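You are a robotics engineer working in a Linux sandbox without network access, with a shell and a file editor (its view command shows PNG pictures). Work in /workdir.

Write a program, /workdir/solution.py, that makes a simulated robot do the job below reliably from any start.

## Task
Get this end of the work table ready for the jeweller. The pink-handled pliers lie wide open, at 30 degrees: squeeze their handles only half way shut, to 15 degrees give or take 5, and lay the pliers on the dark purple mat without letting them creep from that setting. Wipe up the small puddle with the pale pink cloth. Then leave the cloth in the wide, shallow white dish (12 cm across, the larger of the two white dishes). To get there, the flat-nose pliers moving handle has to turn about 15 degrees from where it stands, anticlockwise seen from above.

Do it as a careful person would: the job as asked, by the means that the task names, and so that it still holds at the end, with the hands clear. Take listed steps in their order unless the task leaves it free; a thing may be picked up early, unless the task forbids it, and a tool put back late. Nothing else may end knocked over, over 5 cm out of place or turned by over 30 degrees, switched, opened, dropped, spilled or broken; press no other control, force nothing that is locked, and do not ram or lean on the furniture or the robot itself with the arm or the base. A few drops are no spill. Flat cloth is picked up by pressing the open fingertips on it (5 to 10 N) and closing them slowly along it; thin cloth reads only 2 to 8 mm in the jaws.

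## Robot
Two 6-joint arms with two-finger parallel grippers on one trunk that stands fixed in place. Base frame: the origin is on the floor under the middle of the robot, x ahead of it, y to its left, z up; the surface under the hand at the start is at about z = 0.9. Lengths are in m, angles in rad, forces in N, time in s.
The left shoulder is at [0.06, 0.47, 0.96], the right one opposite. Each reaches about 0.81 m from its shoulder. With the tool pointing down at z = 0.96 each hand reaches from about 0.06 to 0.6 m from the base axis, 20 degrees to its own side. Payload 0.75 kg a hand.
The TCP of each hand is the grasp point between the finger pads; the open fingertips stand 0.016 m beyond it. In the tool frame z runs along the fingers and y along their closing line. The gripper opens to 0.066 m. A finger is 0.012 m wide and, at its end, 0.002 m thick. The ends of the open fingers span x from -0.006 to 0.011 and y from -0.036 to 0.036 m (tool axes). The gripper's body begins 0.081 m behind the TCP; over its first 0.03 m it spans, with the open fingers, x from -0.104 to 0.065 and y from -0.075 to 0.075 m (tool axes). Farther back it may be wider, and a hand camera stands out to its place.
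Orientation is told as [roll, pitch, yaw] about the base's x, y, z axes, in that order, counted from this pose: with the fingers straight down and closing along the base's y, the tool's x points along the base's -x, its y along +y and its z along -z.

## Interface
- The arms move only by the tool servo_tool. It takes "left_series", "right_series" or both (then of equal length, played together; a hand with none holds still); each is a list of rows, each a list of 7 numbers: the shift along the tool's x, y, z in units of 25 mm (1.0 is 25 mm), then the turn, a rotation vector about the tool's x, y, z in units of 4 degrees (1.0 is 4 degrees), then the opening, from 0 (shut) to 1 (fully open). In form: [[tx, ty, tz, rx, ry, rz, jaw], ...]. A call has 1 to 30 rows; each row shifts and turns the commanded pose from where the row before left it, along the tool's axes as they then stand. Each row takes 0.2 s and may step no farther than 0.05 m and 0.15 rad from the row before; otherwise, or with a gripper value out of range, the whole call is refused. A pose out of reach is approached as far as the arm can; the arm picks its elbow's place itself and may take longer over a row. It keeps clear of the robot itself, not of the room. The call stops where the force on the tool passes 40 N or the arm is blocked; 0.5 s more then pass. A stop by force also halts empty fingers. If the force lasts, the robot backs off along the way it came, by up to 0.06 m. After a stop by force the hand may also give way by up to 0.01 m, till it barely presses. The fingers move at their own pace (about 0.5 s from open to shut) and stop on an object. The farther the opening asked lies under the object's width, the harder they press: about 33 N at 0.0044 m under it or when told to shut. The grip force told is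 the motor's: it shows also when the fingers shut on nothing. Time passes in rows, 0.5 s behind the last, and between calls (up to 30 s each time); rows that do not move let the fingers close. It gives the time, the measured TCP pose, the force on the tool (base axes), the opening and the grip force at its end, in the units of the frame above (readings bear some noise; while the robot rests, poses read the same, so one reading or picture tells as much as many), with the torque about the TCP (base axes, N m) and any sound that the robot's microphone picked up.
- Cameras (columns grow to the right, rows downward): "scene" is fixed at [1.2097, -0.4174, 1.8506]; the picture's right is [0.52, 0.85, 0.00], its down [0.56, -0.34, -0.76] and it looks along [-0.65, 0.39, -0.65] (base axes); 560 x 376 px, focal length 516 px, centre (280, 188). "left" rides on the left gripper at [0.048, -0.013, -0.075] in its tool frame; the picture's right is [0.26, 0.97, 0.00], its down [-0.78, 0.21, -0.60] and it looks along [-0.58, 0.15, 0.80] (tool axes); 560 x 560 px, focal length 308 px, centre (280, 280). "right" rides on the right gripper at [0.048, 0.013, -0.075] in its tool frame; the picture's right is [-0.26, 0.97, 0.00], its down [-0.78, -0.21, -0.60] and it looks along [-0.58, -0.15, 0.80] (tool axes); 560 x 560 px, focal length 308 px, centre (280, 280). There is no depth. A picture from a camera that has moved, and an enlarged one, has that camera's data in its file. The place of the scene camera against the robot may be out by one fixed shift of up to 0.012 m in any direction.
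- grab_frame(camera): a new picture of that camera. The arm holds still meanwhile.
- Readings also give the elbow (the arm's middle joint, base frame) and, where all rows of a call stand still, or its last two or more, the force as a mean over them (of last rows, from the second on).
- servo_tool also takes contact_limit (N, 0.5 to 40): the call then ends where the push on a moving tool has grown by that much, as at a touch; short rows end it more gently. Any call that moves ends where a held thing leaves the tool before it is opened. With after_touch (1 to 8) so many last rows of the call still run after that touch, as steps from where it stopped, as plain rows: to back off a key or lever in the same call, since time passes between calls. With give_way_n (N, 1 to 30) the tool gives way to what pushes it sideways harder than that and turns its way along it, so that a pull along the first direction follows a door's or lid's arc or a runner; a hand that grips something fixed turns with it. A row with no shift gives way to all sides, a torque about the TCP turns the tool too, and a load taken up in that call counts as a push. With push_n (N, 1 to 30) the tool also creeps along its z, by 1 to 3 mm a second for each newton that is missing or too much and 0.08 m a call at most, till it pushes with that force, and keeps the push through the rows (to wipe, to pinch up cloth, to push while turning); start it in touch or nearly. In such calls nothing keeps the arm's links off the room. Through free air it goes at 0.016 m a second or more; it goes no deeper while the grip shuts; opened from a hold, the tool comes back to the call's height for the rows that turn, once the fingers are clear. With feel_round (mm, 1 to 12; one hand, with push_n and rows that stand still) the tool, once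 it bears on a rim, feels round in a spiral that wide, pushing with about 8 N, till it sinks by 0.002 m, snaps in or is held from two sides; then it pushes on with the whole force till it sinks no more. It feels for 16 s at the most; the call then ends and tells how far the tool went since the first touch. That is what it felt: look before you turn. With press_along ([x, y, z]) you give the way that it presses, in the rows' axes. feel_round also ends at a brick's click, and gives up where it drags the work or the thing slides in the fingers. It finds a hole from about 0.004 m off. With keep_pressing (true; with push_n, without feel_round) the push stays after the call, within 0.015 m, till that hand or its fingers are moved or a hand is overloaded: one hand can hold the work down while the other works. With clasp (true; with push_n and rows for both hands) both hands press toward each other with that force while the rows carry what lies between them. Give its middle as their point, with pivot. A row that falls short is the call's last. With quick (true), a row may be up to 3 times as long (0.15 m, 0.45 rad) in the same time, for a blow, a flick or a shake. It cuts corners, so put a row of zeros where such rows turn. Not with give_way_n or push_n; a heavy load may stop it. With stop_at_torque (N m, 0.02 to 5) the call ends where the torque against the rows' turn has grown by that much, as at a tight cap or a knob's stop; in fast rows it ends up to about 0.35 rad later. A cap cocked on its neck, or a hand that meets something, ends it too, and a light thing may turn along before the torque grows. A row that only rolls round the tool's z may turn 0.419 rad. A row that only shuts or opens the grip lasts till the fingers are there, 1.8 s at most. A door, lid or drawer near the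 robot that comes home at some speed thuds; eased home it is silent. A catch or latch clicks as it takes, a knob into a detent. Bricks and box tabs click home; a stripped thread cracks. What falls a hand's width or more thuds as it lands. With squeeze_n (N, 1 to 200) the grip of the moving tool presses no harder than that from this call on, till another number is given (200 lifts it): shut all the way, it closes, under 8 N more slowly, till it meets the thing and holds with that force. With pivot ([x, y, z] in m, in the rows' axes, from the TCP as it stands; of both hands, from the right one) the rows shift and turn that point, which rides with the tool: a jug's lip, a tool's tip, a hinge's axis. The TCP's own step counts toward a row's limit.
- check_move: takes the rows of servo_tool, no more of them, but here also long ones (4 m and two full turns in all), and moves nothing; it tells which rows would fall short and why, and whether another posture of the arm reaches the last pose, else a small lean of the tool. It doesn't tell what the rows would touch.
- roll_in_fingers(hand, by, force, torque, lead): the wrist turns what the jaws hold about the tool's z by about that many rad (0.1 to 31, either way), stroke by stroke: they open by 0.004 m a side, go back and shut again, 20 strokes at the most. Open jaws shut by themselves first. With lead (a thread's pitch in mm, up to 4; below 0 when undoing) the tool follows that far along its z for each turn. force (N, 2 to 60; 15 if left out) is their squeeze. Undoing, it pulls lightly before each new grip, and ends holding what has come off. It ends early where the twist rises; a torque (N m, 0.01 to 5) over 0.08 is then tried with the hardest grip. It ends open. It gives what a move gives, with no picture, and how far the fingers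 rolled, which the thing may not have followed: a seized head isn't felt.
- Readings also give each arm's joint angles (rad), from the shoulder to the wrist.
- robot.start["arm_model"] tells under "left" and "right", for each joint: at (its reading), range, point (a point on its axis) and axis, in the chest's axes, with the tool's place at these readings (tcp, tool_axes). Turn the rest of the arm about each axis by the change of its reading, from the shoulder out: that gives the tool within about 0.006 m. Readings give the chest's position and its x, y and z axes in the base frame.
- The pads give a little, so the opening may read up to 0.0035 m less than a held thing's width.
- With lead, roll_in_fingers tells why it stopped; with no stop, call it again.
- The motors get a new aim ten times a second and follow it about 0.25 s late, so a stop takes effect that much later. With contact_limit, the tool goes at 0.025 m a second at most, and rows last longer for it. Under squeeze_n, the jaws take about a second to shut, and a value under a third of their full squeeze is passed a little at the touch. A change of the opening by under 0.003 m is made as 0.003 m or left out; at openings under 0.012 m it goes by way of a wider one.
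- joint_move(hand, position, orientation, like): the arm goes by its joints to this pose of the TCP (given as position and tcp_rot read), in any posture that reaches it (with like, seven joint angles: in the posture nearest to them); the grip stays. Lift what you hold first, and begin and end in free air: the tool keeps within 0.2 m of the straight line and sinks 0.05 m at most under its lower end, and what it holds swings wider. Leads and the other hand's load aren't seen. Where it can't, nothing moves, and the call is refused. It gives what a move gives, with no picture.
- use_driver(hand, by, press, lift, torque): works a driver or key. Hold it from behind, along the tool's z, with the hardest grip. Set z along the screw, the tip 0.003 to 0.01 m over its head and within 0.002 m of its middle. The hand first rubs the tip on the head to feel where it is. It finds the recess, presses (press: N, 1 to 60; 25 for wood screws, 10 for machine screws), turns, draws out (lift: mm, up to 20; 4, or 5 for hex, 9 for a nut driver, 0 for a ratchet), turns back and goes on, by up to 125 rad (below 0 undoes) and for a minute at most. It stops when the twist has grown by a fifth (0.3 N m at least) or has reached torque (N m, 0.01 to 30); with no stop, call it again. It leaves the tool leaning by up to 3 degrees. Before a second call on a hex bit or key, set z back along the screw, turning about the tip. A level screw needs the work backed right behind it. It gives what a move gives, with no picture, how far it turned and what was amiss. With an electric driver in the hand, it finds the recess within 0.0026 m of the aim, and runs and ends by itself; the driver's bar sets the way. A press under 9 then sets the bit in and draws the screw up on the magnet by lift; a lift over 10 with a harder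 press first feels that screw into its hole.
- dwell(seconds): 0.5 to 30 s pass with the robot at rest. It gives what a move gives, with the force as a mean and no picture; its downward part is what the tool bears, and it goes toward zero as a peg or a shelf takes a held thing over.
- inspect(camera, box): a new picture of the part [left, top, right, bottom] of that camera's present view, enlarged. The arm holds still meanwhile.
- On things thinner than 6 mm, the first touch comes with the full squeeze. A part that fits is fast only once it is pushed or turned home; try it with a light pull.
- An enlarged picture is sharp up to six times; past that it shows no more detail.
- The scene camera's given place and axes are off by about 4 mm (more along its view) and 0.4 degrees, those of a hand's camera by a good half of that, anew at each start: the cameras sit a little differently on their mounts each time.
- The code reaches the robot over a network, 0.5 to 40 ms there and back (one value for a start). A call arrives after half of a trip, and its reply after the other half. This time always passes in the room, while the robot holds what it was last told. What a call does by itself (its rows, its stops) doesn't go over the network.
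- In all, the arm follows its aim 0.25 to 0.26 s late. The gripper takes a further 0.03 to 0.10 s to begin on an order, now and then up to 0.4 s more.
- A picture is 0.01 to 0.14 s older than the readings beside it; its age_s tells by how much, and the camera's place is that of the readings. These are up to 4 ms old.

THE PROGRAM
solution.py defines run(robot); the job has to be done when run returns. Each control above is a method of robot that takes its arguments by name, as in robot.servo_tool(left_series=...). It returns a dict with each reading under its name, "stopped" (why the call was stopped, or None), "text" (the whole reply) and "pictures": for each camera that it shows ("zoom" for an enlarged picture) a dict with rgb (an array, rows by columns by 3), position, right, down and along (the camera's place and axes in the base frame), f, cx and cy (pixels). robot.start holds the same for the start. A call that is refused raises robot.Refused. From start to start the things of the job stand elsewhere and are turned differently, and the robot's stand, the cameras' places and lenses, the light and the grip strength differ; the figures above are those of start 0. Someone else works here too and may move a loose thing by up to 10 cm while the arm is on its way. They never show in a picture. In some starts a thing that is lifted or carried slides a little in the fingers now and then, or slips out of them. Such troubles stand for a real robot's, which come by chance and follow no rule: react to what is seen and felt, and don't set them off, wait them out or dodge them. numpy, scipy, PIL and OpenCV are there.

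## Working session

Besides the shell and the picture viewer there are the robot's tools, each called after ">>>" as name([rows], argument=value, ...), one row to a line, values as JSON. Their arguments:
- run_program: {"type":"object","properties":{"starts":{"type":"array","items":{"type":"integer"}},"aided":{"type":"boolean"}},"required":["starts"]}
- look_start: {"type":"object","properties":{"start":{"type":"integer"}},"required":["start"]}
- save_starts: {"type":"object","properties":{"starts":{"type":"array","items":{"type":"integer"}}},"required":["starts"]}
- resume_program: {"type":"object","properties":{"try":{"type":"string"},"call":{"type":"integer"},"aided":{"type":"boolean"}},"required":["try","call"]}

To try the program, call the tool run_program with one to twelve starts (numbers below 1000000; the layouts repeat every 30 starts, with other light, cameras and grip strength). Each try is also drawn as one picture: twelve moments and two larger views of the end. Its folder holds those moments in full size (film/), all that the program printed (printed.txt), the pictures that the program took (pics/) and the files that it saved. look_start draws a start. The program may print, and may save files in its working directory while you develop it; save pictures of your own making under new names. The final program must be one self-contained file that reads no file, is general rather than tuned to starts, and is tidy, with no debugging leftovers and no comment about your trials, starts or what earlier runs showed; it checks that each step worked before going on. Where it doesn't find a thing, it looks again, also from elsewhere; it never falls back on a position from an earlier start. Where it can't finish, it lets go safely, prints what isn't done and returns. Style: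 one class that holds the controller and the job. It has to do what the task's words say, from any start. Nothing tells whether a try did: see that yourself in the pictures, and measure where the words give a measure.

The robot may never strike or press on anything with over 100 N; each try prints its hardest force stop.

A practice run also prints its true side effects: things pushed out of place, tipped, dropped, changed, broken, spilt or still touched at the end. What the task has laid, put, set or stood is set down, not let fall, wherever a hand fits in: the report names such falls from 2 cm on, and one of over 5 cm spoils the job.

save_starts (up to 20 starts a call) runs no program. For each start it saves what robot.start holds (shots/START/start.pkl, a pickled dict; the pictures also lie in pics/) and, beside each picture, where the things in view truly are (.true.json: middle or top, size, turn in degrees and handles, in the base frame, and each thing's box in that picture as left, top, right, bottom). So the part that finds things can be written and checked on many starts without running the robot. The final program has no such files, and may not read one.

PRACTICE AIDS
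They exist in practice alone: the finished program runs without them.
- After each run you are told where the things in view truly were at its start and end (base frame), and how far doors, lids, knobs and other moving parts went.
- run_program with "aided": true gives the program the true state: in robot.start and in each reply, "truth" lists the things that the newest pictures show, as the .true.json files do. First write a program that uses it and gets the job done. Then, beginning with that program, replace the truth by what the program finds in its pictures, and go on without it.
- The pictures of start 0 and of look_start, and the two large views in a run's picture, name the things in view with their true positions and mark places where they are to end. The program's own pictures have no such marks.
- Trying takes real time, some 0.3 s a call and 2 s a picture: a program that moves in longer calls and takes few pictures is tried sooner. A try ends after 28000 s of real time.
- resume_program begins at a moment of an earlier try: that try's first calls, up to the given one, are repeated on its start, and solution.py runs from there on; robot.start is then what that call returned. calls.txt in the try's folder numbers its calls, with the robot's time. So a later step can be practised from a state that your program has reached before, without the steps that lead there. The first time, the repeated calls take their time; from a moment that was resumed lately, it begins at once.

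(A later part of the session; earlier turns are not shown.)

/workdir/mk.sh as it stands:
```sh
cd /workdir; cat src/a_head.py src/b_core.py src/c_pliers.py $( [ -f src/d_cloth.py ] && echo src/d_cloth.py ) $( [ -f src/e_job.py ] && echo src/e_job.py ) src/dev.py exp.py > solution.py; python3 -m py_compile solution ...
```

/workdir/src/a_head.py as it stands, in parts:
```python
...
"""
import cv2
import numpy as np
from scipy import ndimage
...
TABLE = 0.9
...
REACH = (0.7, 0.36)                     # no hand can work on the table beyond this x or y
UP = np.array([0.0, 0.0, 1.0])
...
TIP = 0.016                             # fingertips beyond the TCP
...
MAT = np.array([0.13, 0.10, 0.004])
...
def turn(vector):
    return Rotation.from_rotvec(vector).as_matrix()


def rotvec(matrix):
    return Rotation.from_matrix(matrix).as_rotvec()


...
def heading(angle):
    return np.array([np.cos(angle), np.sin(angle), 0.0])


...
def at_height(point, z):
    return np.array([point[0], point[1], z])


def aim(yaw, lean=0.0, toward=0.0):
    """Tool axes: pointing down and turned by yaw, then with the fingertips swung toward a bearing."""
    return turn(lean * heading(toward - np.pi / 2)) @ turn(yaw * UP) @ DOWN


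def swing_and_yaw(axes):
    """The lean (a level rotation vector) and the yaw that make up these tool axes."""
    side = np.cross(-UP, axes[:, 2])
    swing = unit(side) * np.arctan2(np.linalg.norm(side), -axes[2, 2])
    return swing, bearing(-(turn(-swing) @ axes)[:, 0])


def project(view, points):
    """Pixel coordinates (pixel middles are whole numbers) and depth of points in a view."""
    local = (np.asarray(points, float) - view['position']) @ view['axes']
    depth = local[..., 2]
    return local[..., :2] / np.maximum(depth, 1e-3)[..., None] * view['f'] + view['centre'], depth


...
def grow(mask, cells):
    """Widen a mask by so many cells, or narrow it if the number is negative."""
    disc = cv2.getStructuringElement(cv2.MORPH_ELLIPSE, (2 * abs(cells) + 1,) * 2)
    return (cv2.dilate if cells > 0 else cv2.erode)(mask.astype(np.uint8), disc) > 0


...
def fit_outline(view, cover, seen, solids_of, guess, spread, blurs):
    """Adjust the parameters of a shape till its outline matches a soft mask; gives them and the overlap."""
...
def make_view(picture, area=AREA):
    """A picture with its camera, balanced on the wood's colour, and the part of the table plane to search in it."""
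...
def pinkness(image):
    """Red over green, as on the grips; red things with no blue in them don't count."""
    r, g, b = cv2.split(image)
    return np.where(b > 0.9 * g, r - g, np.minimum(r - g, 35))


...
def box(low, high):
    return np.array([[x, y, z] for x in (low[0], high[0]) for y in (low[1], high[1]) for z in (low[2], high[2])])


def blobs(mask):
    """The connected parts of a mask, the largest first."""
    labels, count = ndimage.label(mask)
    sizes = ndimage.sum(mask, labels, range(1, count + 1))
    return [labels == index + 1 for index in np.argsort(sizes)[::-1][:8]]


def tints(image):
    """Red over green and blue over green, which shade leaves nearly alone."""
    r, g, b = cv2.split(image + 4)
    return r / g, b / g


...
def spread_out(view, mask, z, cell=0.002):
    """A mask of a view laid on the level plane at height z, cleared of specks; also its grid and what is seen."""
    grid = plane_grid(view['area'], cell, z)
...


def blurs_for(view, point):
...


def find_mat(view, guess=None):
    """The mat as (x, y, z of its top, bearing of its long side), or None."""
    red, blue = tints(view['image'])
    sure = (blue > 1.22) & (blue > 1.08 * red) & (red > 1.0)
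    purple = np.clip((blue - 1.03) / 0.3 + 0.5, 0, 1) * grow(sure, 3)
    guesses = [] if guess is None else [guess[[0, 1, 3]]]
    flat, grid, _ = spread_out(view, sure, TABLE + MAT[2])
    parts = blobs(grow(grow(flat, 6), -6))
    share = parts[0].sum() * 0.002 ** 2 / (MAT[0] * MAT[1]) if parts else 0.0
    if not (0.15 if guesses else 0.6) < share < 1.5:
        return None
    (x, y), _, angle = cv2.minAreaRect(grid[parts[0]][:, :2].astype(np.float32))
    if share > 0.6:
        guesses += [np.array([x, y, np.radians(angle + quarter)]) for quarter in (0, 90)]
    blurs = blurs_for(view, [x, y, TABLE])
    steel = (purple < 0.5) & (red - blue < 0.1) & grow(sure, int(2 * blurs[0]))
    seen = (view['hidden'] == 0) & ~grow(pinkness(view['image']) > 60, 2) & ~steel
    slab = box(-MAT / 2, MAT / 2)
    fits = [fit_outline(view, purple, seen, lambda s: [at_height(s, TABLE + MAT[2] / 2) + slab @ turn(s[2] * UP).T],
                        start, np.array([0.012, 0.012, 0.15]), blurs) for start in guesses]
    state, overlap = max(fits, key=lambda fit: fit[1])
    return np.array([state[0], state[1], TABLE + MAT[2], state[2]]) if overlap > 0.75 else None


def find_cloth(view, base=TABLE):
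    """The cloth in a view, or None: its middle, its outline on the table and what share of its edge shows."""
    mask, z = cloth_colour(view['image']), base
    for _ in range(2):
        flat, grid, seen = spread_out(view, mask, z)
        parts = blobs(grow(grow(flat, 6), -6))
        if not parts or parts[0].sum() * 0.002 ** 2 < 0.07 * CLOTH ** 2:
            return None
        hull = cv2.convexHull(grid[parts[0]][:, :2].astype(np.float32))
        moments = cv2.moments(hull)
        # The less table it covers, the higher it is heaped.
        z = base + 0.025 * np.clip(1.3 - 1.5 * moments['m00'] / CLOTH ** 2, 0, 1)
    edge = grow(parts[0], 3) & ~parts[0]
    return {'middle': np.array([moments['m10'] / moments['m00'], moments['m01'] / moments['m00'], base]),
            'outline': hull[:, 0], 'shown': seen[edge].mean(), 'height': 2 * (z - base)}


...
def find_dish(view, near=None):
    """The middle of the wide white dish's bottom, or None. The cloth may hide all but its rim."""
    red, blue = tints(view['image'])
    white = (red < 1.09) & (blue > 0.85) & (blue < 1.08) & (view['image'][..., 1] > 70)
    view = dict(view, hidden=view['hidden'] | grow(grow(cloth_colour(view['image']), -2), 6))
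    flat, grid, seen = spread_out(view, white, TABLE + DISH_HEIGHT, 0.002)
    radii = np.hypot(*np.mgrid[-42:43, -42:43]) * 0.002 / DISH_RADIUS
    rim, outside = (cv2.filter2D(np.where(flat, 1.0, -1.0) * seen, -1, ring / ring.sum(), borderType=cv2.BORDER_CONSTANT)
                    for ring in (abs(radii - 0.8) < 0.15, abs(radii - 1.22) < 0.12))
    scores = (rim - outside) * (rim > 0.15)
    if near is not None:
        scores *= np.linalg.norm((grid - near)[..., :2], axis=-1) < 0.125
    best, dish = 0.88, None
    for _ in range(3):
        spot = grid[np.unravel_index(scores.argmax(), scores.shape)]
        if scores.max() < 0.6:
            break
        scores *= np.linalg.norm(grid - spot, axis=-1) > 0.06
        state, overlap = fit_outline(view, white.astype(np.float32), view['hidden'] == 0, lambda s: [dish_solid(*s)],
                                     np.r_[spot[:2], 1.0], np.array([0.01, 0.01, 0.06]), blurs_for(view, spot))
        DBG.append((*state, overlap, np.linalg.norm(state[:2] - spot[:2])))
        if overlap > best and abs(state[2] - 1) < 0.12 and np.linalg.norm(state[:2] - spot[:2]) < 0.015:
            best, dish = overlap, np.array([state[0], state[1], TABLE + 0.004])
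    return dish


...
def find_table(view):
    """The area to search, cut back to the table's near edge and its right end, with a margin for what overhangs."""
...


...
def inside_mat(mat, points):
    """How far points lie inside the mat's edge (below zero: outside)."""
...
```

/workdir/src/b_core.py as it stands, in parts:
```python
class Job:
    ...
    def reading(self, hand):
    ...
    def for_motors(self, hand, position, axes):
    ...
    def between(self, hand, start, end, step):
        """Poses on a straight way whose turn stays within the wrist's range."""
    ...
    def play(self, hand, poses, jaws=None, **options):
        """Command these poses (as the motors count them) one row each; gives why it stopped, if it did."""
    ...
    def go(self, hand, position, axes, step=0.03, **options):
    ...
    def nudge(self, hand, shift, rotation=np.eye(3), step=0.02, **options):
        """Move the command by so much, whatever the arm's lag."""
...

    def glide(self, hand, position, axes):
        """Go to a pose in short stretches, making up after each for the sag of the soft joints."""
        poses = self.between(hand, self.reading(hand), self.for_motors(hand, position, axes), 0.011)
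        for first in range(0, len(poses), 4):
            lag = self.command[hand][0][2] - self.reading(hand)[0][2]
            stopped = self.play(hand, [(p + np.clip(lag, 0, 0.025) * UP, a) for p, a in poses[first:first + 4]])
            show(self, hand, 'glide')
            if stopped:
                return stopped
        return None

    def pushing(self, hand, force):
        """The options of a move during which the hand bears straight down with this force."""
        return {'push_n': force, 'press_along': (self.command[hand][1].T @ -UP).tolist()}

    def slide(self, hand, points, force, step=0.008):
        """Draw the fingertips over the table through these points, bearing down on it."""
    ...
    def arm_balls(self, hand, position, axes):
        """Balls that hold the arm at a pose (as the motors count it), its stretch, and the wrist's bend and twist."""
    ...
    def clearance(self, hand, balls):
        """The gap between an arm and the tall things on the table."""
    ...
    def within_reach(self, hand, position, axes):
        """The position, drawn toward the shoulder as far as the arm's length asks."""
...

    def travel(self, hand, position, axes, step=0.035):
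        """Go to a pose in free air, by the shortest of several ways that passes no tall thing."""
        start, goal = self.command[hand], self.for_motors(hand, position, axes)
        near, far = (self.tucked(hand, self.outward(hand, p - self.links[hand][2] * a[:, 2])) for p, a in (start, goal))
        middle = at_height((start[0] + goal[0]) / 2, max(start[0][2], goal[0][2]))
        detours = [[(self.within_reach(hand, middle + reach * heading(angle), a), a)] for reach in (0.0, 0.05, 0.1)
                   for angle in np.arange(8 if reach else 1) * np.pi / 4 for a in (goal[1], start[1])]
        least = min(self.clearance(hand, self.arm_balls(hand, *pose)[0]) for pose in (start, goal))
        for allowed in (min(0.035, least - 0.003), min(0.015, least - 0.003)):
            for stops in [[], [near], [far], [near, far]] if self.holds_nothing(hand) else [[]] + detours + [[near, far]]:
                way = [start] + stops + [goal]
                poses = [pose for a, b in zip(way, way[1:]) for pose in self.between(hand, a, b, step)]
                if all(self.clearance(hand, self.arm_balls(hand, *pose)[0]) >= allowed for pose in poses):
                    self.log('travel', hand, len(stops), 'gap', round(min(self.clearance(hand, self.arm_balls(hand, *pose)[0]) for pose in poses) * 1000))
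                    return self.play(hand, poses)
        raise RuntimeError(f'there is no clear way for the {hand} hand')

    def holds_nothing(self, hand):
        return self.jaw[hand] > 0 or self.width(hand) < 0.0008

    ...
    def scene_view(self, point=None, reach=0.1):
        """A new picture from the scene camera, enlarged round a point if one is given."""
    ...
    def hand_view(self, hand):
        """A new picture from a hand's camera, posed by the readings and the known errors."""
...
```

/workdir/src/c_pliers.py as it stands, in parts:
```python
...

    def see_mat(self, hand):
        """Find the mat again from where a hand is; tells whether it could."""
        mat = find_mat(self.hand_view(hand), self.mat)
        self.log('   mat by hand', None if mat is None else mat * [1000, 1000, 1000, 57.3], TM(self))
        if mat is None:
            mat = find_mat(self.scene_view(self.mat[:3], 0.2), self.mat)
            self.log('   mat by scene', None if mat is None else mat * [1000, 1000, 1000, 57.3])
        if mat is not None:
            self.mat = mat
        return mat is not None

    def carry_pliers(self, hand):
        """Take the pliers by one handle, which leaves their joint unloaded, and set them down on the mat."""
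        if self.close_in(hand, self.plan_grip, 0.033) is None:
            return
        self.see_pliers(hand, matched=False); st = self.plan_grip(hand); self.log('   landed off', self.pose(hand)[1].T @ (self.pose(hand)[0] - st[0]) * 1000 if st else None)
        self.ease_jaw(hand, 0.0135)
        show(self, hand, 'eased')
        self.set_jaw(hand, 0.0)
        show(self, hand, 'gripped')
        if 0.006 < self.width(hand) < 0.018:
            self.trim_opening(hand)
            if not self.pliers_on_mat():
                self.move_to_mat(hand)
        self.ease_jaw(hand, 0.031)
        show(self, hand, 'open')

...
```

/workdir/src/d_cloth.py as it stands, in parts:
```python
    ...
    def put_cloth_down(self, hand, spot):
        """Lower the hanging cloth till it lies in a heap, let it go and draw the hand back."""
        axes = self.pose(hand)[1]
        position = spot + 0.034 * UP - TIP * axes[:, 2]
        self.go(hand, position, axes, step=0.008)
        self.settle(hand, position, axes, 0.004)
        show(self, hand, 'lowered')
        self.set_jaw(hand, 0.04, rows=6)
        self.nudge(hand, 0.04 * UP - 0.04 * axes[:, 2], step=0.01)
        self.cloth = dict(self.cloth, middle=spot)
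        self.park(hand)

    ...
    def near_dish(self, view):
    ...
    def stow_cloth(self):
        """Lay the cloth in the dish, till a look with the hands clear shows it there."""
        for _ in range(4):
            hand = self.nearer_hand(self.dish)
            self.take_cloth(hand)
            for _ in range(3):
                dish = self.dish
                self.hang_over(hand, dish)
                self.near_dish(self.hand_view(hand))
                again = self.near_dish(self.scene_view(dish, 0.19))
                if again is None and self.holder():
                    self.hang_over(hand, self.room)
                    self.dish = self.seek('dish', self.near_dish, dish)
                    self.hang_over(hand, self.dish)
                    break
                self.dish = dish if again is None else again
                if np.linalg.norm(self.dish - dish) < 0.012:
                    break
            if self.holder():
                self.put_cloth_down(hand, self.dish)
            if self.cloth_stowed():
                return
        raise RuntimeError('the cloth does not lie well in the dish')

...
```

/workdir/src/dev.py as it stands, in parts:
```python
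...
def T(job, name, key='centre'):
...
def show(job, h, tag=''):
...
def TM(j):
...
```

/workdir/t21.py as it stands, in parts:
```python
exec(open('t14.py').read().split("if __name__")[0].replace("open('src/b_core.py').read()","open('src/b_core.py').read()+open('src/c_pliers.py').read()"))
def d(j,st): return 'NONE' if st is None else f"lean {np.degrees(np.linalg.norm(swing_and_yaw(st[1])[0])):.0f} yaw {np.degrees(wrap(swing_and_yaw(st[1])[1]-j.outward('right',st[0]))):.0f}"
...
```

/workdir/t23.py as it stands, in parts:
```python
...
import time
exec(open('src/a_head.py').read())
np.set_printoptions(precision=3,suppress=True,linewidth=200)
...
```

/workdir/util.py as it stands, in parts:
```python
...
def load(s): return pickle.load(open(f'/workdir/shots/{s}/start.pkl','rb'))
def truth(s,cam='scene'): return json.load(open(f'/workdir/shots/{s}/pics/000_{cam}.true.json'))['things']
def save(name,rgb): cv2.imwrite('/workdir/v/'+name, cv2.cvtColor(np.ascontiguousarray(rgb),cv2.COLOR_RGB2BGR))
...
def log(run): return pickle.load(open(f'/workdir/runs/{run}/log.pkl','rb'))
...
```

```bash
cd /workdir && python3 - <<'EOF'
import re
s=open('src/a_head.py').read()
s=re.sub(r"\n *DBG.append.*","",s)
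s=s.replace("    scores = (rim - outside) * (rim > 0.15)\n","    scores = (rim - outside) * (rim > 0.15) * (grid[..., 0] < REACH[0] + 0.03)\n")
s=s.replace("import cv2\n","import heapq\n\nimport cv2\n",1)
old=s[s.index('def find_mat(view, guess=None):'):s.index('def find_cloth(view, base=TABLE):')]
new='''def find_mat(view, guess=None):
    """The mat as (x, y, z of its top, bearing of its long side), or None. With a guess, a part of it is enough."""
    red, blue = tints(view['image'])
    sure = (blue > 1.22) & (blue > 1.08 * red) & (red > 1.0)
    purple = np.clip((blue - 1.03) / 0.3 + 0.5, 0, 1) * grow(sure, 3)
    flat, grid, _ = spread_out(view, sure, TABLE + MAT[2])
    parts = blobs(grow(grow(flat, 6), -6))
    share = parts[0].sum() * 0.002 ** 2 / (MAT[0] * MAT[1]) if parts else 0.0
    if not (0.6 if guess is None else 0.2) < share < 1.5:
        return None
    (x, y), _, angle = cv2.minAreaRect(grid[parts[0]][:, :2].astype(np.float32))
    if guess is None:
        starts = [[x, y, np.radians(angle + quarter)] for quarter in (0, 90)]
    else:
        starts = [guess[[0, 1, 3]]] + [[x, y, guess[3] + turned] for turned in (0, 0.6, -0.6)]
    blurs = blurs_for(view, [x, y, TABLE])
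    steel = (purple < 0.5) & (red - blue < 0.1) & grow(sure, int(2 * blurs[0]))
    seen = (view['hidden'] == 0) & ~grow(pinkness(view['image']) > 60, 2) & ~steel
    slab = box(-MAT / 2, MAT / 2)
    best, mat = 0.75, None
    for state in np.array(starts):
        for sigmas in ([1.5 * blurs[0]], blurs):
            state, overlap = fit_outline(view, purple, seen,
                                         lambda s: [at_height(s, TABLE + MAT[2] / 2) + slab @ turn(s[2] * UP).T],
                                         state, np.array([0.012, 0.012, 0.15]), sigmas)
        fit = np.array([state[0], state[1], TABLE + MAT[2], state[2]])
        score = overlap * (inside_mat(fit, grid[parts[0]]) > -0.004).mean()
        DBG.append((*(fit * [1000, 1000, 0, 57.3]).round(), round(float(score), 2)))
        if score > best:
            best, mat = score + 0.02, fit
        if best > 0.95:
            break
    return mat


'''
s=s.replace(old,new)
open('src/a_head.py','w').write(s)

s=open('src/b_core.py').read()
old=s[s.index('    def travel(self, hand, position, axes, step=0.035):'):s.index('    def holds_nothing(')]
new='''    def waypoints(self, hand, ends):
        """Poses in free air from which a way between these two ends may be made up."""
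        poses = []
        for position, axes in ends:
            outward = self.outward(hand, position - self.links[hand][2] * axes[:, 2])
            height = max(position[2], TABLE + 0.1)
            poses += [(self.within_reach(hand, at_height(position + 0.06 * heading(outward + side), height), axes), axes)
                      for side in np.radians([90, -90, 135, -135, 180])]
            poses += [(at_height(self.shoulder[hand] + reach * heading(outward + side), TABLE + 0.18), aim(outward + side))
                      for reach in (0.22, 0.34, 0.46) for side in (0, -0.25, 0.25)]
        return poses

    def travel(self, hand, position, axes, step=0.035):
        """Go to a pose in free air by a short way that passes no tall thing; a load stays over the table if it can."""
        def gap(pose):
            return self.clearance(hand, self.arm_balls(hand, *pose)[0])

        def length(a, b):
            astray = not self.holds_nothing(hand) and b[0][0] < self.area[0] + 0.07
            return np.linalg.norm(b[0] - a[0]) + 0.1 * np.linalg.norm(rotvec(b[1] @ a[1].T)) + 0.03 + 0.5 * astray

        ends = [self.command[hand], self.for_motors(hand, position, axes)]
        for wanted in (0.04, 0.025, 0.012):
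            allowed = min(wanted, gap(ends[0]) - 0.003, gap(ends[1]) - 0.003)
            queue, stops, reached = [(0.0, 0.0, [0, 1])], ends[:], set()
            while queue:
                _, gone, way = heapq.heappop(queue)
                if way[-1] in reached:
                    continue
                if all(gap(pose) >= allowed for pose in self.between(hand, stops[way[-2]], stops[way[-1]], 0.02)):
                    if way[-1] == 1:
                        self.log('travel', hand, way, wanted, round(allowed, 3))
                        return self.play(hand, [pose for a, b in zip(way, way[1:])
                                                for pose in self.between(hand, stops[a], stops[b], step)])
                    reached.add(way[-1])
                elif len(stops) == 2:
                    stops += [pose for pose in self.waypoints(hand, ends) if gap(pose) > allowed]
                    way = [0]
                else:
                    continue
                for index in range(1, len(stops)):
                    farther = gone + length(stops[way[-1]], stops[index])
                    heapq.heappush(queue, (farther + length(stops[index], ends[1]) * (index > 1), farther, way + [index]))
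        raise RuntimeError(f'there is no clear way for the {hand} hand')

'''
s=s.replace(old,new)
old=s[s.index('    def glide(self, hand, position, axes):'):s.index('    def pushing(self')]
new='''    def glide(self, hand, position, axes):
        """Go to a pose at the same height and lean in short stretches, making up after each for the joints' sag."""
        start, goal = self.reading(hand), self.for_motors(hand, position, axes)
        way, (swing, yaw) = self.between(hand, start, goal, 0.011), swing_and_yaw(self.pose(hand)[1])
        turns = np.unwrap([swing_and_yaw(a)[1] for _, a in [start] + way])
        poses = [(p, self.error[hand][0].T @ turn((t - turns[0]) * UP) @ turn(swing) @ aim(yaw))
                 for (p, _), t in zip(way, turns[1:])]
        for first in range(0, len(poses), 4):
            lag = self.command[hand][0][2] - self.reading(hand)[0][2]
            stopped = self.play(hand, [(p + np.clip(lag, 0.008, 0.025) * UP, a) for p, a in poses[first:first + 4]])
            show(self, hand, 'glide')
            if stopped:
                return stopped
        return None

'''
s=s.replace(old,new)
s=s.replace("way, (swing, yaw) = self.between(hand, start, goal, 0.011), swing_and_yaw(self.pose(hand)[1])\n","way = self.between(hand, start, goal, 0.011)\n").replace(
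"poses = [(p, self.error[hand][0].T @ turn((t - turns[0]) * UP) @ turn(swing) @ aim(yaw))\n                 for (p, _), t in zip(way, turns[1:])]",
"poses = [(p, self.error[hand][0].T @ turn((t - turns[-1]) * UP) @ axes) for (p, _), t in zip(way, turns[1:])]")
open('src/b_core.py','w').write(s)

s=open('src/d_cloth.py').read()
s=s.replace('''        axes = self.pose(hand)[1]
        position = spot + 0.034 * UP - TIP * axes[:, 2]
''','''        above, axes = self.pose(hand)
        position = spot + 0.034 * UP - TIP * axes[:, 2]
''').replace('''        self.nudge(hand, 0.04 * UP - 0.04 * axes[:, 2], step=0.01)
''','''        self.nudge(hand, -0.03 * axes[:, 2], step=0.008)
        self.go(hand, above, axes, step=0.015)
''').replace("                self.near_dish(self.hand_view(hand))\n","")
open('src/d_cloth.py','w').write(s)
EOF
cat > t24.py <<'EOF'
from util import log,load,truth,save,grid as ggrid
import time
exec(open('src/a_head.py').read())
np.set_printoptions(precision=1,suppress=True,linewidth=200)
DBG=[]
L=log('015_start15')
for i,g in ((59,[.329,-.128,.904,.48]),(61,[.329,-.128,.904,.48]),(63,[.329,-.128,.904,.48]),(75,[.329,-.128,.904,.48]),(91,[.272,-.19,.904,.53])):
    DBG.clear(); t0=time.time(); v=make_view(list(L[i][2]['pictures'].values())[-1]); m=find_mat(v,np.array(g)); print(i,None if m is None else m*[1000,1000,1000,57.3],np.array(DBG).tolist(),round(time.time()-t0,1))
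for s in range(50):
    DBG.clear(); P=load(s)['pictures']['scene']; area=find_table(make_view(P)); T={o['name']:o for o in truth(s)}; t=T['bead mat']
    m=find_mat(make_view(P,area)); print(s,None if m is None else (((m[:2]-(t.get('centre') or t['top'])[:2])*1000).round().astype(int).tolist(),round((np.degrees(m[3])-t['yaw']+90)%180-90)),[d[-1] for d in DBG],end=' | ')
EOF
python3 t24.py
```

```text
59 [ 299.  -170.4  904.    27.6] [[299.0, -170.0, 0.0, 28.0, 0.95]] 0.9
61 [ 278.1 -182.7  904.    26.4] [[285.0, -162.0, 0.0, 35.0, 0.82], [278.0, -183.0, 0.0, 26.0, 0.99]] 1.4
63 [ 265.5 -190.   904.    26.4] [[279.0, -153.0, 0.0, 39.0, 0.61], [266.0, -190.0, 0.0, 26.0, 0.99]] 1.3
75 [ 276.1 -188.9  904.    26.6] [[295.0, -179.0, 0.0, 27.0, 0.85], [276.0, -189.0, 0.0, 27.0, 0.99]] 0.9
91 [ 276.4 -186.7  904.    26.5] [[276.0, -187.0, 0.0, 27.0, 0.98]] 1.0
0 ([-14, 5], 0) [0.66, 0.93] | 1 ([-5, 9], 0) [0.96] | 2 ([2, -4], 0) [0.66, 0.94] | 3 ([-18, -3], 0) [0.65, 0.97] | 4 ([-19, -10], 1) [0.9, 0.62] | 5 ([3, 10], 0) [0.58, 0.96] | 6 ([2, -1], 0) [0.95] | 7 ([-6, 14], 0) [0.92, 0.68] | 8 ([-3, -2], 0) [0.91, 0.63] | 9 ([5, -17], 0) [0.68, 0.94] | 10 ([-16, 3], 0) [0.65, 0.95] | 11 ([-12, 3], 0) [0.74, 0.98] | 12 ([-2, -15], 0) [0.61, 0.95] | 13 ([3, -2], 1) [0.63, 0.93] | 14 ([2, 0], 0) [0.7, 0.95] | 15 ([-7, -5], 0) [0.91, 0.58] | 16 ([-10, -6], -1) [0.95] | 17 ([1, -12], 0) [0.92, 0.61] | 18 ([-8, -12], 1) [0.93, 0.59] | 19 ([-2, -1], -1) [0.86, 0.58] | 20 ([4, 3], 0) [0.6, 0.93] | 21 ([-1, 2], 2) [0.65, 0.94] | 22 ([1, -1], 0) [0.58, 0.89] | 23 ([9, -8], 0) [0.66, 0.96] | 24 ([-1, -3], 0) [0.96] | 25 ([-1, 2], 2) [0.6, 0.91] | 26 ([-2, -3], 0) [0.93, 0.57] | 27 ([5, 0], -1) [0.6, 0.89] | 28 ([4, -2], -1) [0.93, 0.65] | 29 ([-20, 1], 0) [0.61, 0.97] | 30 ([-6, -17], 3)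 [0.75, 0.89] | 31 ([-11, -14], 1) [0.93] | 32 ([-7, -6], 0) [0.7, 0.91] | 33 ([-13, -14], 1) [0.72, 0.96] | 34 ([-7, 13], 0) [0.87, 0.61] | 35 ([-5, -11], 0) [0.61, 0.89] | 36 ([-9, -6], 0) [0.98] | 37 ([-14, 2], 0) [0.98] | 38 ([-13, -8], -1) [0.92, 0.62] | 39 ([6, 10], 0) [0.63, 0.95] | 40 ([-5, 5], 0) [0.6, 0.91] | 41 ([-8, -9], 0) [0.93, 0.72] | 42 ([4, -8], 2) [0.63, 0.91] | 43 ([-1, 0], 0) [0.64, 0.89] | 44 ([3, 0], 0) [0.67, 0.93] | 45 ([-11, -3], 0) [0.93, 0.6] | 46 ([-7, -16], -1) [0.94] | 47 ([2, -1], 1) [0.93, 0.57] | 48 ([-7, -14], -1) [0.94] | 49 ([13, 4], 0) [0.88, 0.61] | 
```

```bash
cd /workdir && cat > t25.py <<'EOF'
from util import log,load,truth,save,grid as ggrid
exec(open('src/a_head.py').read())
DBG=[]; ims=[]
L=log('015_start15')
for i in (59,61,63):
    v=make_view(list(L[i][2]['pictures'].values())[-1]); m=find_mat(v,np.array([.329,-.128,.904,.48]))
    print([ (o.get('centre') or o.get('top')) for o in L[i][2]['truth'] if o['name']=='bead mat'])
    a=np.clip(v['image'],0,255).astype(np.uint8).copy()
    c=m[:3]+np.array([[1,1,0],[1,-1,0],[-1,-1,0],[-1,1,0]])*MAT/2@turn(m[3]*UP).T
    cv2.polylines(a,[project(v,c)[0].astype(np.int32)],True,(0,255,0),1); ims.append(a)
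save('a.png',ggrid(ims,3))
EOF
python3 t25.py
```

```text
[[0.279, -0.185, 0.904], [0.279, -0.185, 0.902]]
[[0.279, -0.185, 0.904], [0.279, -0.185, 0.902]]
[[0.279, -0.185, 0.904], [0.279, -0.185, 0.902]]
```

View /workdir/v/a.png

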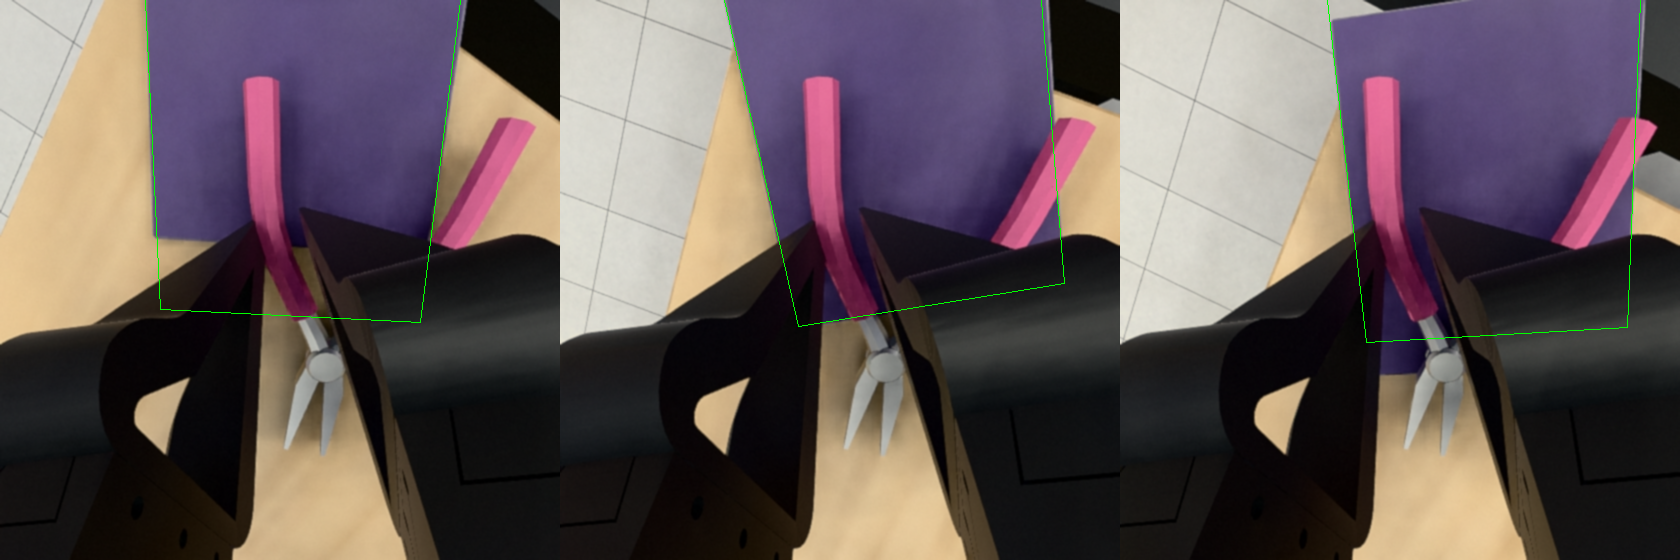

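```bash
cd /workdir && python3 - <<'EOF'
import re
s=open('src/a_head.py').read()
s=re.sub(r"\n *DBG.append.*","",s)
open('src/a_head.py','w').write(s)
s=open('src/c_pliers.py').read()
old=s[s.index('    def see_mat(self, hand):'):s.index('    def carry_pliers(')]
new='''    def see_mat(self, hand):
        """Find the mat again from two sides, as a hand over it hides a part from each; tells whether it was seen."""
        seen = False
        for view in (self.scene_view(self.mat[:3], 0.19), self.hand_view(hand)):
            mat = find_mat(view, self.mat)
            self.log('   mat', None if mat is None else mat * [1000, 1000, 1000, 57.3], TM(self))
            if mat is not None:
                self.mat, seen = mat, True
        return seen

'''
s=s.replace(old,new)
open('src/c_pliers.py','w').write(s)
EOF
cat > res.py <<'EOF'
import sys,glob,pickle,re,numpy as np
n=sys.argv[1]
for d in sorted(glob.glob(f'/workdir/runs/{n}_start*'),key=lambda d:int(d.split('start')[-1])):
    t=open(d+'/dev.txt').read()
    print(d.split('/')[-1],'tend',len(re.findall('TEND',t)),'trim',len(re.findall('trimmed',t)),'pinch',len(re.findall('pinched',t)),'drops',re.findall(r'DROPS ([\d.]+)',t),'stow',re.findall(r'STOWED (\w+)',t),'stops',len(re.findall('STOP',t)),'looks',' '.join(a+('' if b=='True' else '!') for a,b in re.findall(r'look \w+ ([\d.]+) (\w+)',t)))
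EOF
sh mk.sh
```

```text
(no output)
```

>>> run_program(starts=[0,11,12,39], aided=true)

```text
start 0: the program crashed; ended at 140 s after 122 calls; force stops 0; side effects: none; picture: runs/019_start0/film.png
truly, at the start (base frame, m): flat-nose pliers moving handle middle [0.504, -0.031, 0.905], turned to 30.0 degrees (shut 0.0, open 30.0); flat-nose pliers middle [0.483, -0.067, 0.905], turned -37.0 degrees; bead mat top [0.323, -0.19, 0.904], turned 123.0 degrees; polishing cloth middle [0.388, 0.106, 0.901], its own corners [[0.461, 0.185, 0.902], [0.314, 0.179, 0.902], [0.316, 0.032, 0.901], [0.463, 0.039, 0.901]], 100% lying open; drip dish top [0.627, 0.277, 0.904], turned -106.0 degrees; bead mat middle [0.323, -0.19, 0.902], turned 123.0 degrees; plain ring middle [0.42, 0.23, 0.903], turned 180.0 degrees; plain ring middle [0.47, 0.23, 0.903], turned 180.0 degrees; ring reducing press ram middle [0.47, 0.41, 1.037], slid to -0.0 (shut 0.0, open 0.046); ring reducing press lever middle [0.5, 0.384, 1.203], turned to -0.0 degrees (shut 0.0, open 65.0); drip dish middle [0.627, 0.277, 0.911], turned -106.0 degrees
truly, at the end (base frame, m): flat-nose pliers moving handle middle [0.496, -0.032, 0.905], turned to 21.1 degrees (shut 0.0, open 30.0); flat-nose pliers middle [0.479, -0.066, 0.905], turned -41.0 degrees; bead mat top [0.323, -0.19, 0.904], turned 123.0 degrees; polishing cloth middle [0.388, 0.106, 0.901], its own corners [[0.461, 0.185, 0.902], [0.314, 0.179, 0.902], [0.316, 0.032, 0.901], [0.463, 0.039, 0.901]], 100% lying open; drip dish top [0.627, 0.277, 0.904], turned -106.0 degrees; ring reducing press ram middle [0.47, 0.41, 1.037], slid to -0.0 (shut 0.0, open 0.046); ring reducing press lever middle [0.5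, 0.384, 1.203], turned to -0.0 degrees (shut 0.0, open 65.0); bead mat middle [0.323, -0.19, 0.902], turned 123.0 degrees; plain ring middle [0.42, 0.23, 0.903], turned 180.0 degrees; bead sorting tray middle [0.605, 0.48, 0.91], turned 180.0 degrees; plain ring middle [0.47, 0.23, 0.903], turned 180.0 degrees; glass bead middle [0.64, 0.421, 0.909], turned 174.0 degrees
truly, parts that move: flat-nose pliers moving handle turns from 0 (shut) to 30 (open) degrees: 30 at the start, 14.4 to 30 on the way, 21.1 at the end; ring reducing press ram slides from 0 (shut) to 46 (open) mm: -0 at the start, -0 to -0 on the way, -0 at the end; ring reducing press lever turns from 0 (shut) to 65 (open) degrees: -0 at the start, -0 to -0 on the way, -0 at the end; composing table clasps drawer slides from 0 (shut) to 668 (open) mm: 0 at the start, 0 to 0 on the way, 0 at the end; composing table chains drawer slides from 0 (shut) to 668 (open) mm: 0 at the start, 0 to 0 on the way, 0 at the end
Traceback (most recent call last):
  File "solution.py", line 1450, in run
    main(_Rec(robot))
    ~~~~^^^^^^^^^^^^^
  File "solution.py", line 1469, in main
    j.tend_pliers()
    ~~~~~~~~~~~~~^^
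  File "solution.py", line 1207, in tend_pliers
    seen = self.view_pliers(hand, swing_and_yaw(self.pose(hand)[1])[1])
  File "solution.py", line 997, in view_pliers
    self.rise(hand, 0.055)
    ~~~~~~~~~^^^^^^^^^^^^^
  File "solution.py", line 864, in rise
    self.go(hand, self.within_reach(hand, goal, axes), axes, step=0.015)
    ~~~~~~~^^^^^^^^^^^^^^^^^^^^^^^^^^^^^^^^^^^^^^^^^^^^^^^^^^^^^^^^^^^^^
  File "solution.py", line 671, in go
    return self.play(hand, self.between(hand, self.command[hand], self.for_motors(hand, position, axes), step),
           ~~~~~~~~~^^^^^^^^^^^^^^^^^^^^^^^^^^^^^^^^^^^^^^^^^^^^^^^^^^^^^^^^^^^^^^^^^^^^^^^^^^^^^^^^^^^^^^^^^^^
  File "solution.py", line 662, in play
    stopped = self.note(self.robot.servo_tool(**{hand + '_series': rows}, **options))['stopped']
                        ~~~~~~~~~~~~~~~~~~~~~^^^^^^^^^^^^^^^^^^^^^^^^^^^^^^^^^^^^^^^
  File "solution.py", line 1423, in f
    rep = getattr(s.r, n)(**k); _LOG.append((n, k, rep))
Refused: row 1 steps farther than a row can; nothing moved

start 11: the program ran to its end; ended at 196 s after 134 calls; force stops 0; side effects: none; picture: runs/019_start11/film.png
truly, at the start (base frame, m): flat-nose pliers moving handle middle [0.539, -0.04, 0.905], turned to 30.0 degrees (shut 0.0, open 30.0); flat-nose pliers middle [0.508, -0.068, 0.905], turned -55.0 degrees; bead mat top [0.3, -0.134, 0.904], turned 91.0 degrees; polishing cloth middle [0.388, 0.106, 0.901], its own corners [[0.461, 0.185, 0.902], [0.314, 0.179, 0.902], [0.316, 0.032, 0.901], [0.463, 0.039, 0.901]], 100% lying open; drip dish top [0.601, 0.301, 0.904], turned -5.0 degrees; bead mat middle [0.3, -0.134, 0.902], turned 91.0 degrees; plain ring middle [0.42, 0.23, 0.903], turned 180.0 degrees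; plain ring middle [0.47, 0.23, 0.903], turned 180.0 degrees; ring reducing press ram middle [0.47, 0.41, 1.037], slid to -0.0 (shut 0.0, open 0.046); ring reducing press lever middle [0.5, 0.384, 1.203], turned to -0.0 degrees (shut 0.0, open 65.0); drip dish middle [0.601, 0.301, 0.911], turned -5.0 degrees
truly, at the end (base frame, m): flat-nose pliers moving handle middle [0.313, -0.119, 0.909], turned to 14.8 degrees (shut 0.0, open 30.0); flat-nose pliers middle [0.282, -0.136, 0.909], turned -81.0 degrees; bead mat top [0.296, -0.136, 0.904], turned 92.0 degrees; polishing cloth middle [0.605, 0.293, 0.923], its own corners [[0.592, 0.308, 0.905], [0.581, 0.23, 0.909], [0.626, 0.262, 0.905], [0.614, 0.331, 0.906]], 27% lying open; drip dish top [0.601, 0.301, 0.904], turned -5.0 degrees; ring reducing press ram middle [0.47, 0.41, 1.037], slid to -0.0 (shut 0.0, open 0.046); ring reducing press lever middle [0.5, 0.384, 1.203], turned to -0.0 degrees (shut 0.0, open 65.0); glass bead middle [0.57, 0.496, 0.909], turned -177.0 degrees; glass bead middle [0.57, 0.521, 0.909], turned -161.0 degrees; glass bead middle [0.571, 0.538, 0.909], turned 175.0 degrees; glass bead middle [0.571, 0.48, 0.909], turned -161.0 degrees; glass bead middle [0.57, 0.555, 0.909], turned -175.0 degrees; glass bead middle [0.571, 0.463, 0.909], turned 157.0 degrees; glass bead middle [0.57, 0.439, 0.909], turned -178.0 degrees; glass bead middle [0.571, 0.423, 0.909], turned 161.0 degrees; glass bead middle [0.589, 0.521, 0.909], turned -163.0 degrees
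truly, parts that move: flat-nose pliers moving handle turns from 0 (shut) to 30 (open) degrees: 30 at the start, 13.7 to 30 on the way, 14.8 at the end; ring reducing press ram slides from 0 (shut) to 46 (open) mm: -0 at the start, -0 to -0 on the way, -0 at the end; ring reducing press lever turns from 0 (shut) to 65 (open) degrees: -0 at the start, -0 to -0 on the way, -0 at the end; composing table clasps drawer slides from 0 (shut) to 668 (open) mm: 0 at the start, 0 to 0 on the way, 0 at the end

start 12: the program ran to its end; ended at 256 s after 176 calls; force stops 1, the hardest at 40 N; side effects: none; picture: runs/019_start12/film.png
truly, at the start (base frame, m): flat-nose pliers moving handle middle [0.513, -0.186, 0.905], turned to 30.0 degrees (shut 0.0, open 30.0); flat-nose pliers middle [0.484, -0.156, 0.905], turned -143.0 degrees; bead mat top [0.311, -0.238, 0.904], turned 164.0 degrees; polishing cloth middle [0.388, 0.006, 0.901], its own corners [[0.461, 0.085, 0.902], [0.314, 0.079, 0.902], [0.316, -0.068, 0.901], [0.463, -0.061, 0.901]], 100% lying open; drip dish top [0.592, 0.173, 0.904], turned -165.0 degrees; bead mat middle [0.311, -0.238, 0.902], turned 164.0 degrees; plain ring middle [0.42, 0.13, 0.903], turned 180.0 degrees; plain ring middle [0.47, 0.13, 0.903], turned 180.0 degrees; ring reducing press lever middle [0.5, 0.284, 1.203], turned to -0.0 degrees (shut 0.0, open 65.0); drip dish middle [0.592, 0.173, 0.911], turned -165.0 degrees; glass bead middle [0.571, 0.323, 0.909], turned 161.0 degrees; glass bead middle [0.589, 0.321, 0.909], turned 176.0 degrees
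truly, at the end (base frame, m): flat-nose pliers moving handle middle [0.317, -0.263, 0.909], turned to 16.0 degrees (shut 0.0, open 30.0); flat-nose pliers middle [0.31, -0.229, 0.909], turned 172.0 degrees; bead mat top [0.308, -0.241, 0.904], turned 164.0 degrees; polishing cloth middle [0.592, 0.166, 0.918], its own corners [[0.566, 0.168, 0.905], [0.571, 0.151, 0.945], [0.606, 0.126, 0.911], [0.602, 0.157, 0.911]], 22% lying open; drip dish top [0.592, 0.173, 0.904], turned -165.0 degrees; ring reducing press ram middle [0.47, 0.31, 1.037], slid to -0.0 (shut 0.0, open 0.046); ring reducing press lever middle [0.5, 0.284, 1.203], turned to -0.0 degrees (shut 0.0, open 65.0); plain ring middle [0.47, 0.13, 0.903], turned 180.0 degrees; plain ring middle [0.42, 0.13, 0.903], turned 180.0 degrees; drip dish middle [0.592, 0.173, 0.911], turned -165.0 degrees; glass bead middle [0.571, 0.323, 0.909], turned 161.0 degrees; glass bead middle [0.589, 0.321, 0.909], turned 176.0 degrees; glass bead middle [0.57, 0.339, 0.909], turned -178.0 degrees; glass bead middle [0.59, 0.338, 0.909], turned 156.0 degrees; glass bead middle [0.622, 0.322, 0.909], turned 171.0 degrees; glass bead middle [0.571, 0.363, 0.909], turned 157.0 degrees
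truly, parts that move: flat-nose pliers moving handle turns from 0 (shut) to 30 (open) degrees: 30 at the start, 14.5 to 30 on the way, 16 at the end; ring reducing press lever turns from 0 (shut) to 65 (open) degrees: -0 at the start, -0 to -0 on the way, -0 at the end; ring reducing press ram slides from 0 (shut) to 46 (open) mm: -0 at the start, -0 to -0 on the way, -0 at the end; composing table clasps drawer slides from 0 (shut) to 668 (open) mm: 0 at the start, 0 to 0 on the way, 0 at the end; composing table chains drawer slides from 0 (shut) to 668 (open) mm: 0 at the start, 0 to 0 on the way, 0 at the end

start 39: the program ran to its end; ended at 263 s after 171 calls; force stops 0; side effects: none; picture: runs/019_start39/film.png
truly, at the start (base frame, m): flat-nose pliers moving handle middle [0.599, -0.179, 0.905], turned to 30.0 degrees (shut 0.0, open 30.0); flat-nose pliers middle [0.56, -0.164, 0.905], turned -117.0 degrees; bead mat top [0.357, -0.294, 0.904], turned -5.0 degrees; polishing cloth middle [0.438, 0.007, 0.901], its own corners [[0.511, 0.085, 0.902], [0.364, 0.079, 0.902], [0.366, -0.068, 0.901], [0.513, -0.061, 0.901]], 100% lying open; drip dish top [0.641, 0.16, 0.904], turned 45.0 degrees; bead mat middle [0.357, -0.294, 0.902], turned -5.0 degrees; plain ring middle [0.47, 0.13, 0.903], turned -180.0 degrees; plain ring middle [0.52, 0.13, 0.903], turned -180.0 degrees; ring reducing press ram middle [0.52, 0.31, 1.037], slid to -0.0 (shut 0.0, open 0.046); ring reducing press lever middle [0.55, 0.284, 1.203], turned to -0.0 degrees (shut 0.0, open 65.0); drip dish middle [0.641, 0.16, 0.911], turned 45.0 degrees
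truly, at the end (base frame, m): flat-nose pliers moving handle middle [0.34, -0.275, 0.909], turned to 17.9 degrees (shut 0.0, open 30.0); flat-nose pliers middle [0.351, -0.309, 0.909], turned 0.0 degrees; bead mat top [0.357, -0.297, 0.904], turned -6.0 degrees; polishing cloth middle [0.634, 0.156, 0.916], its own corners [[0.623, 0.166, 0.905], [0.61, 0.135, 0.917], [0.621, 0.118, 0.905], [0.627, 0.146, 0.907]], 23% lying open; drip dish top [0.641, 0.16, 0.904], turned 45.0 degrees; bead mat middle [0.357, -0.297, 0.902], turned -6.0 degrees; ring reducing press ram middle [0.52, 0.31, 1.037], slid to -0.0 (shut 0.0, open 0.046); ring reducing press lever middle [0.55, 0.284, 1.203], turned to -0.0 degrees (shut 0.0, open 65.0)
truly, parts that move: flat-nose pliers moving handle turns from 0 (shut) to 30 (open) degrees: 30 at the start, 16.3 to 30 on the way, 17.9 at the end; ring reducing press ram slides from 0 (shut) to 46 (open) mm: -0 at the start, -0 to -0 on the way, -0 at the end; ring reducing press lever turns from 0 (shut) to 65 (open) degrees: -0 at the start, -0 to -0 on the way, -0 at the end
```

```bash
cd /workdir && python3 res.py 019
```

```text
019_start0 tend 4 trim 0 pinch 0 drops [] stow [] stops 1 looks 0.67 0.56 0.56! 0.65 0.64 0.64 0.66
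019_start11 tend 3 trim 3 pinch 1 drops ['0.0'] stow ['True'] stops 0 looks 0.75 0.72 0.69 0.46! 0.83
019_start12 tend 3 trim 3 pinch 2 drops ['0.0'] stow ['True'] stops 1 looks 0.63 0.62 0.68 0.53! 0.75 0.8 0.66 0.65
019_start39 tend 3 trim 6 pinch 2 drops ['0.0'] stow ['True'] stops 1 looks 0.66 0.77 0.72 0.77 0.63 0.86 0.74
```

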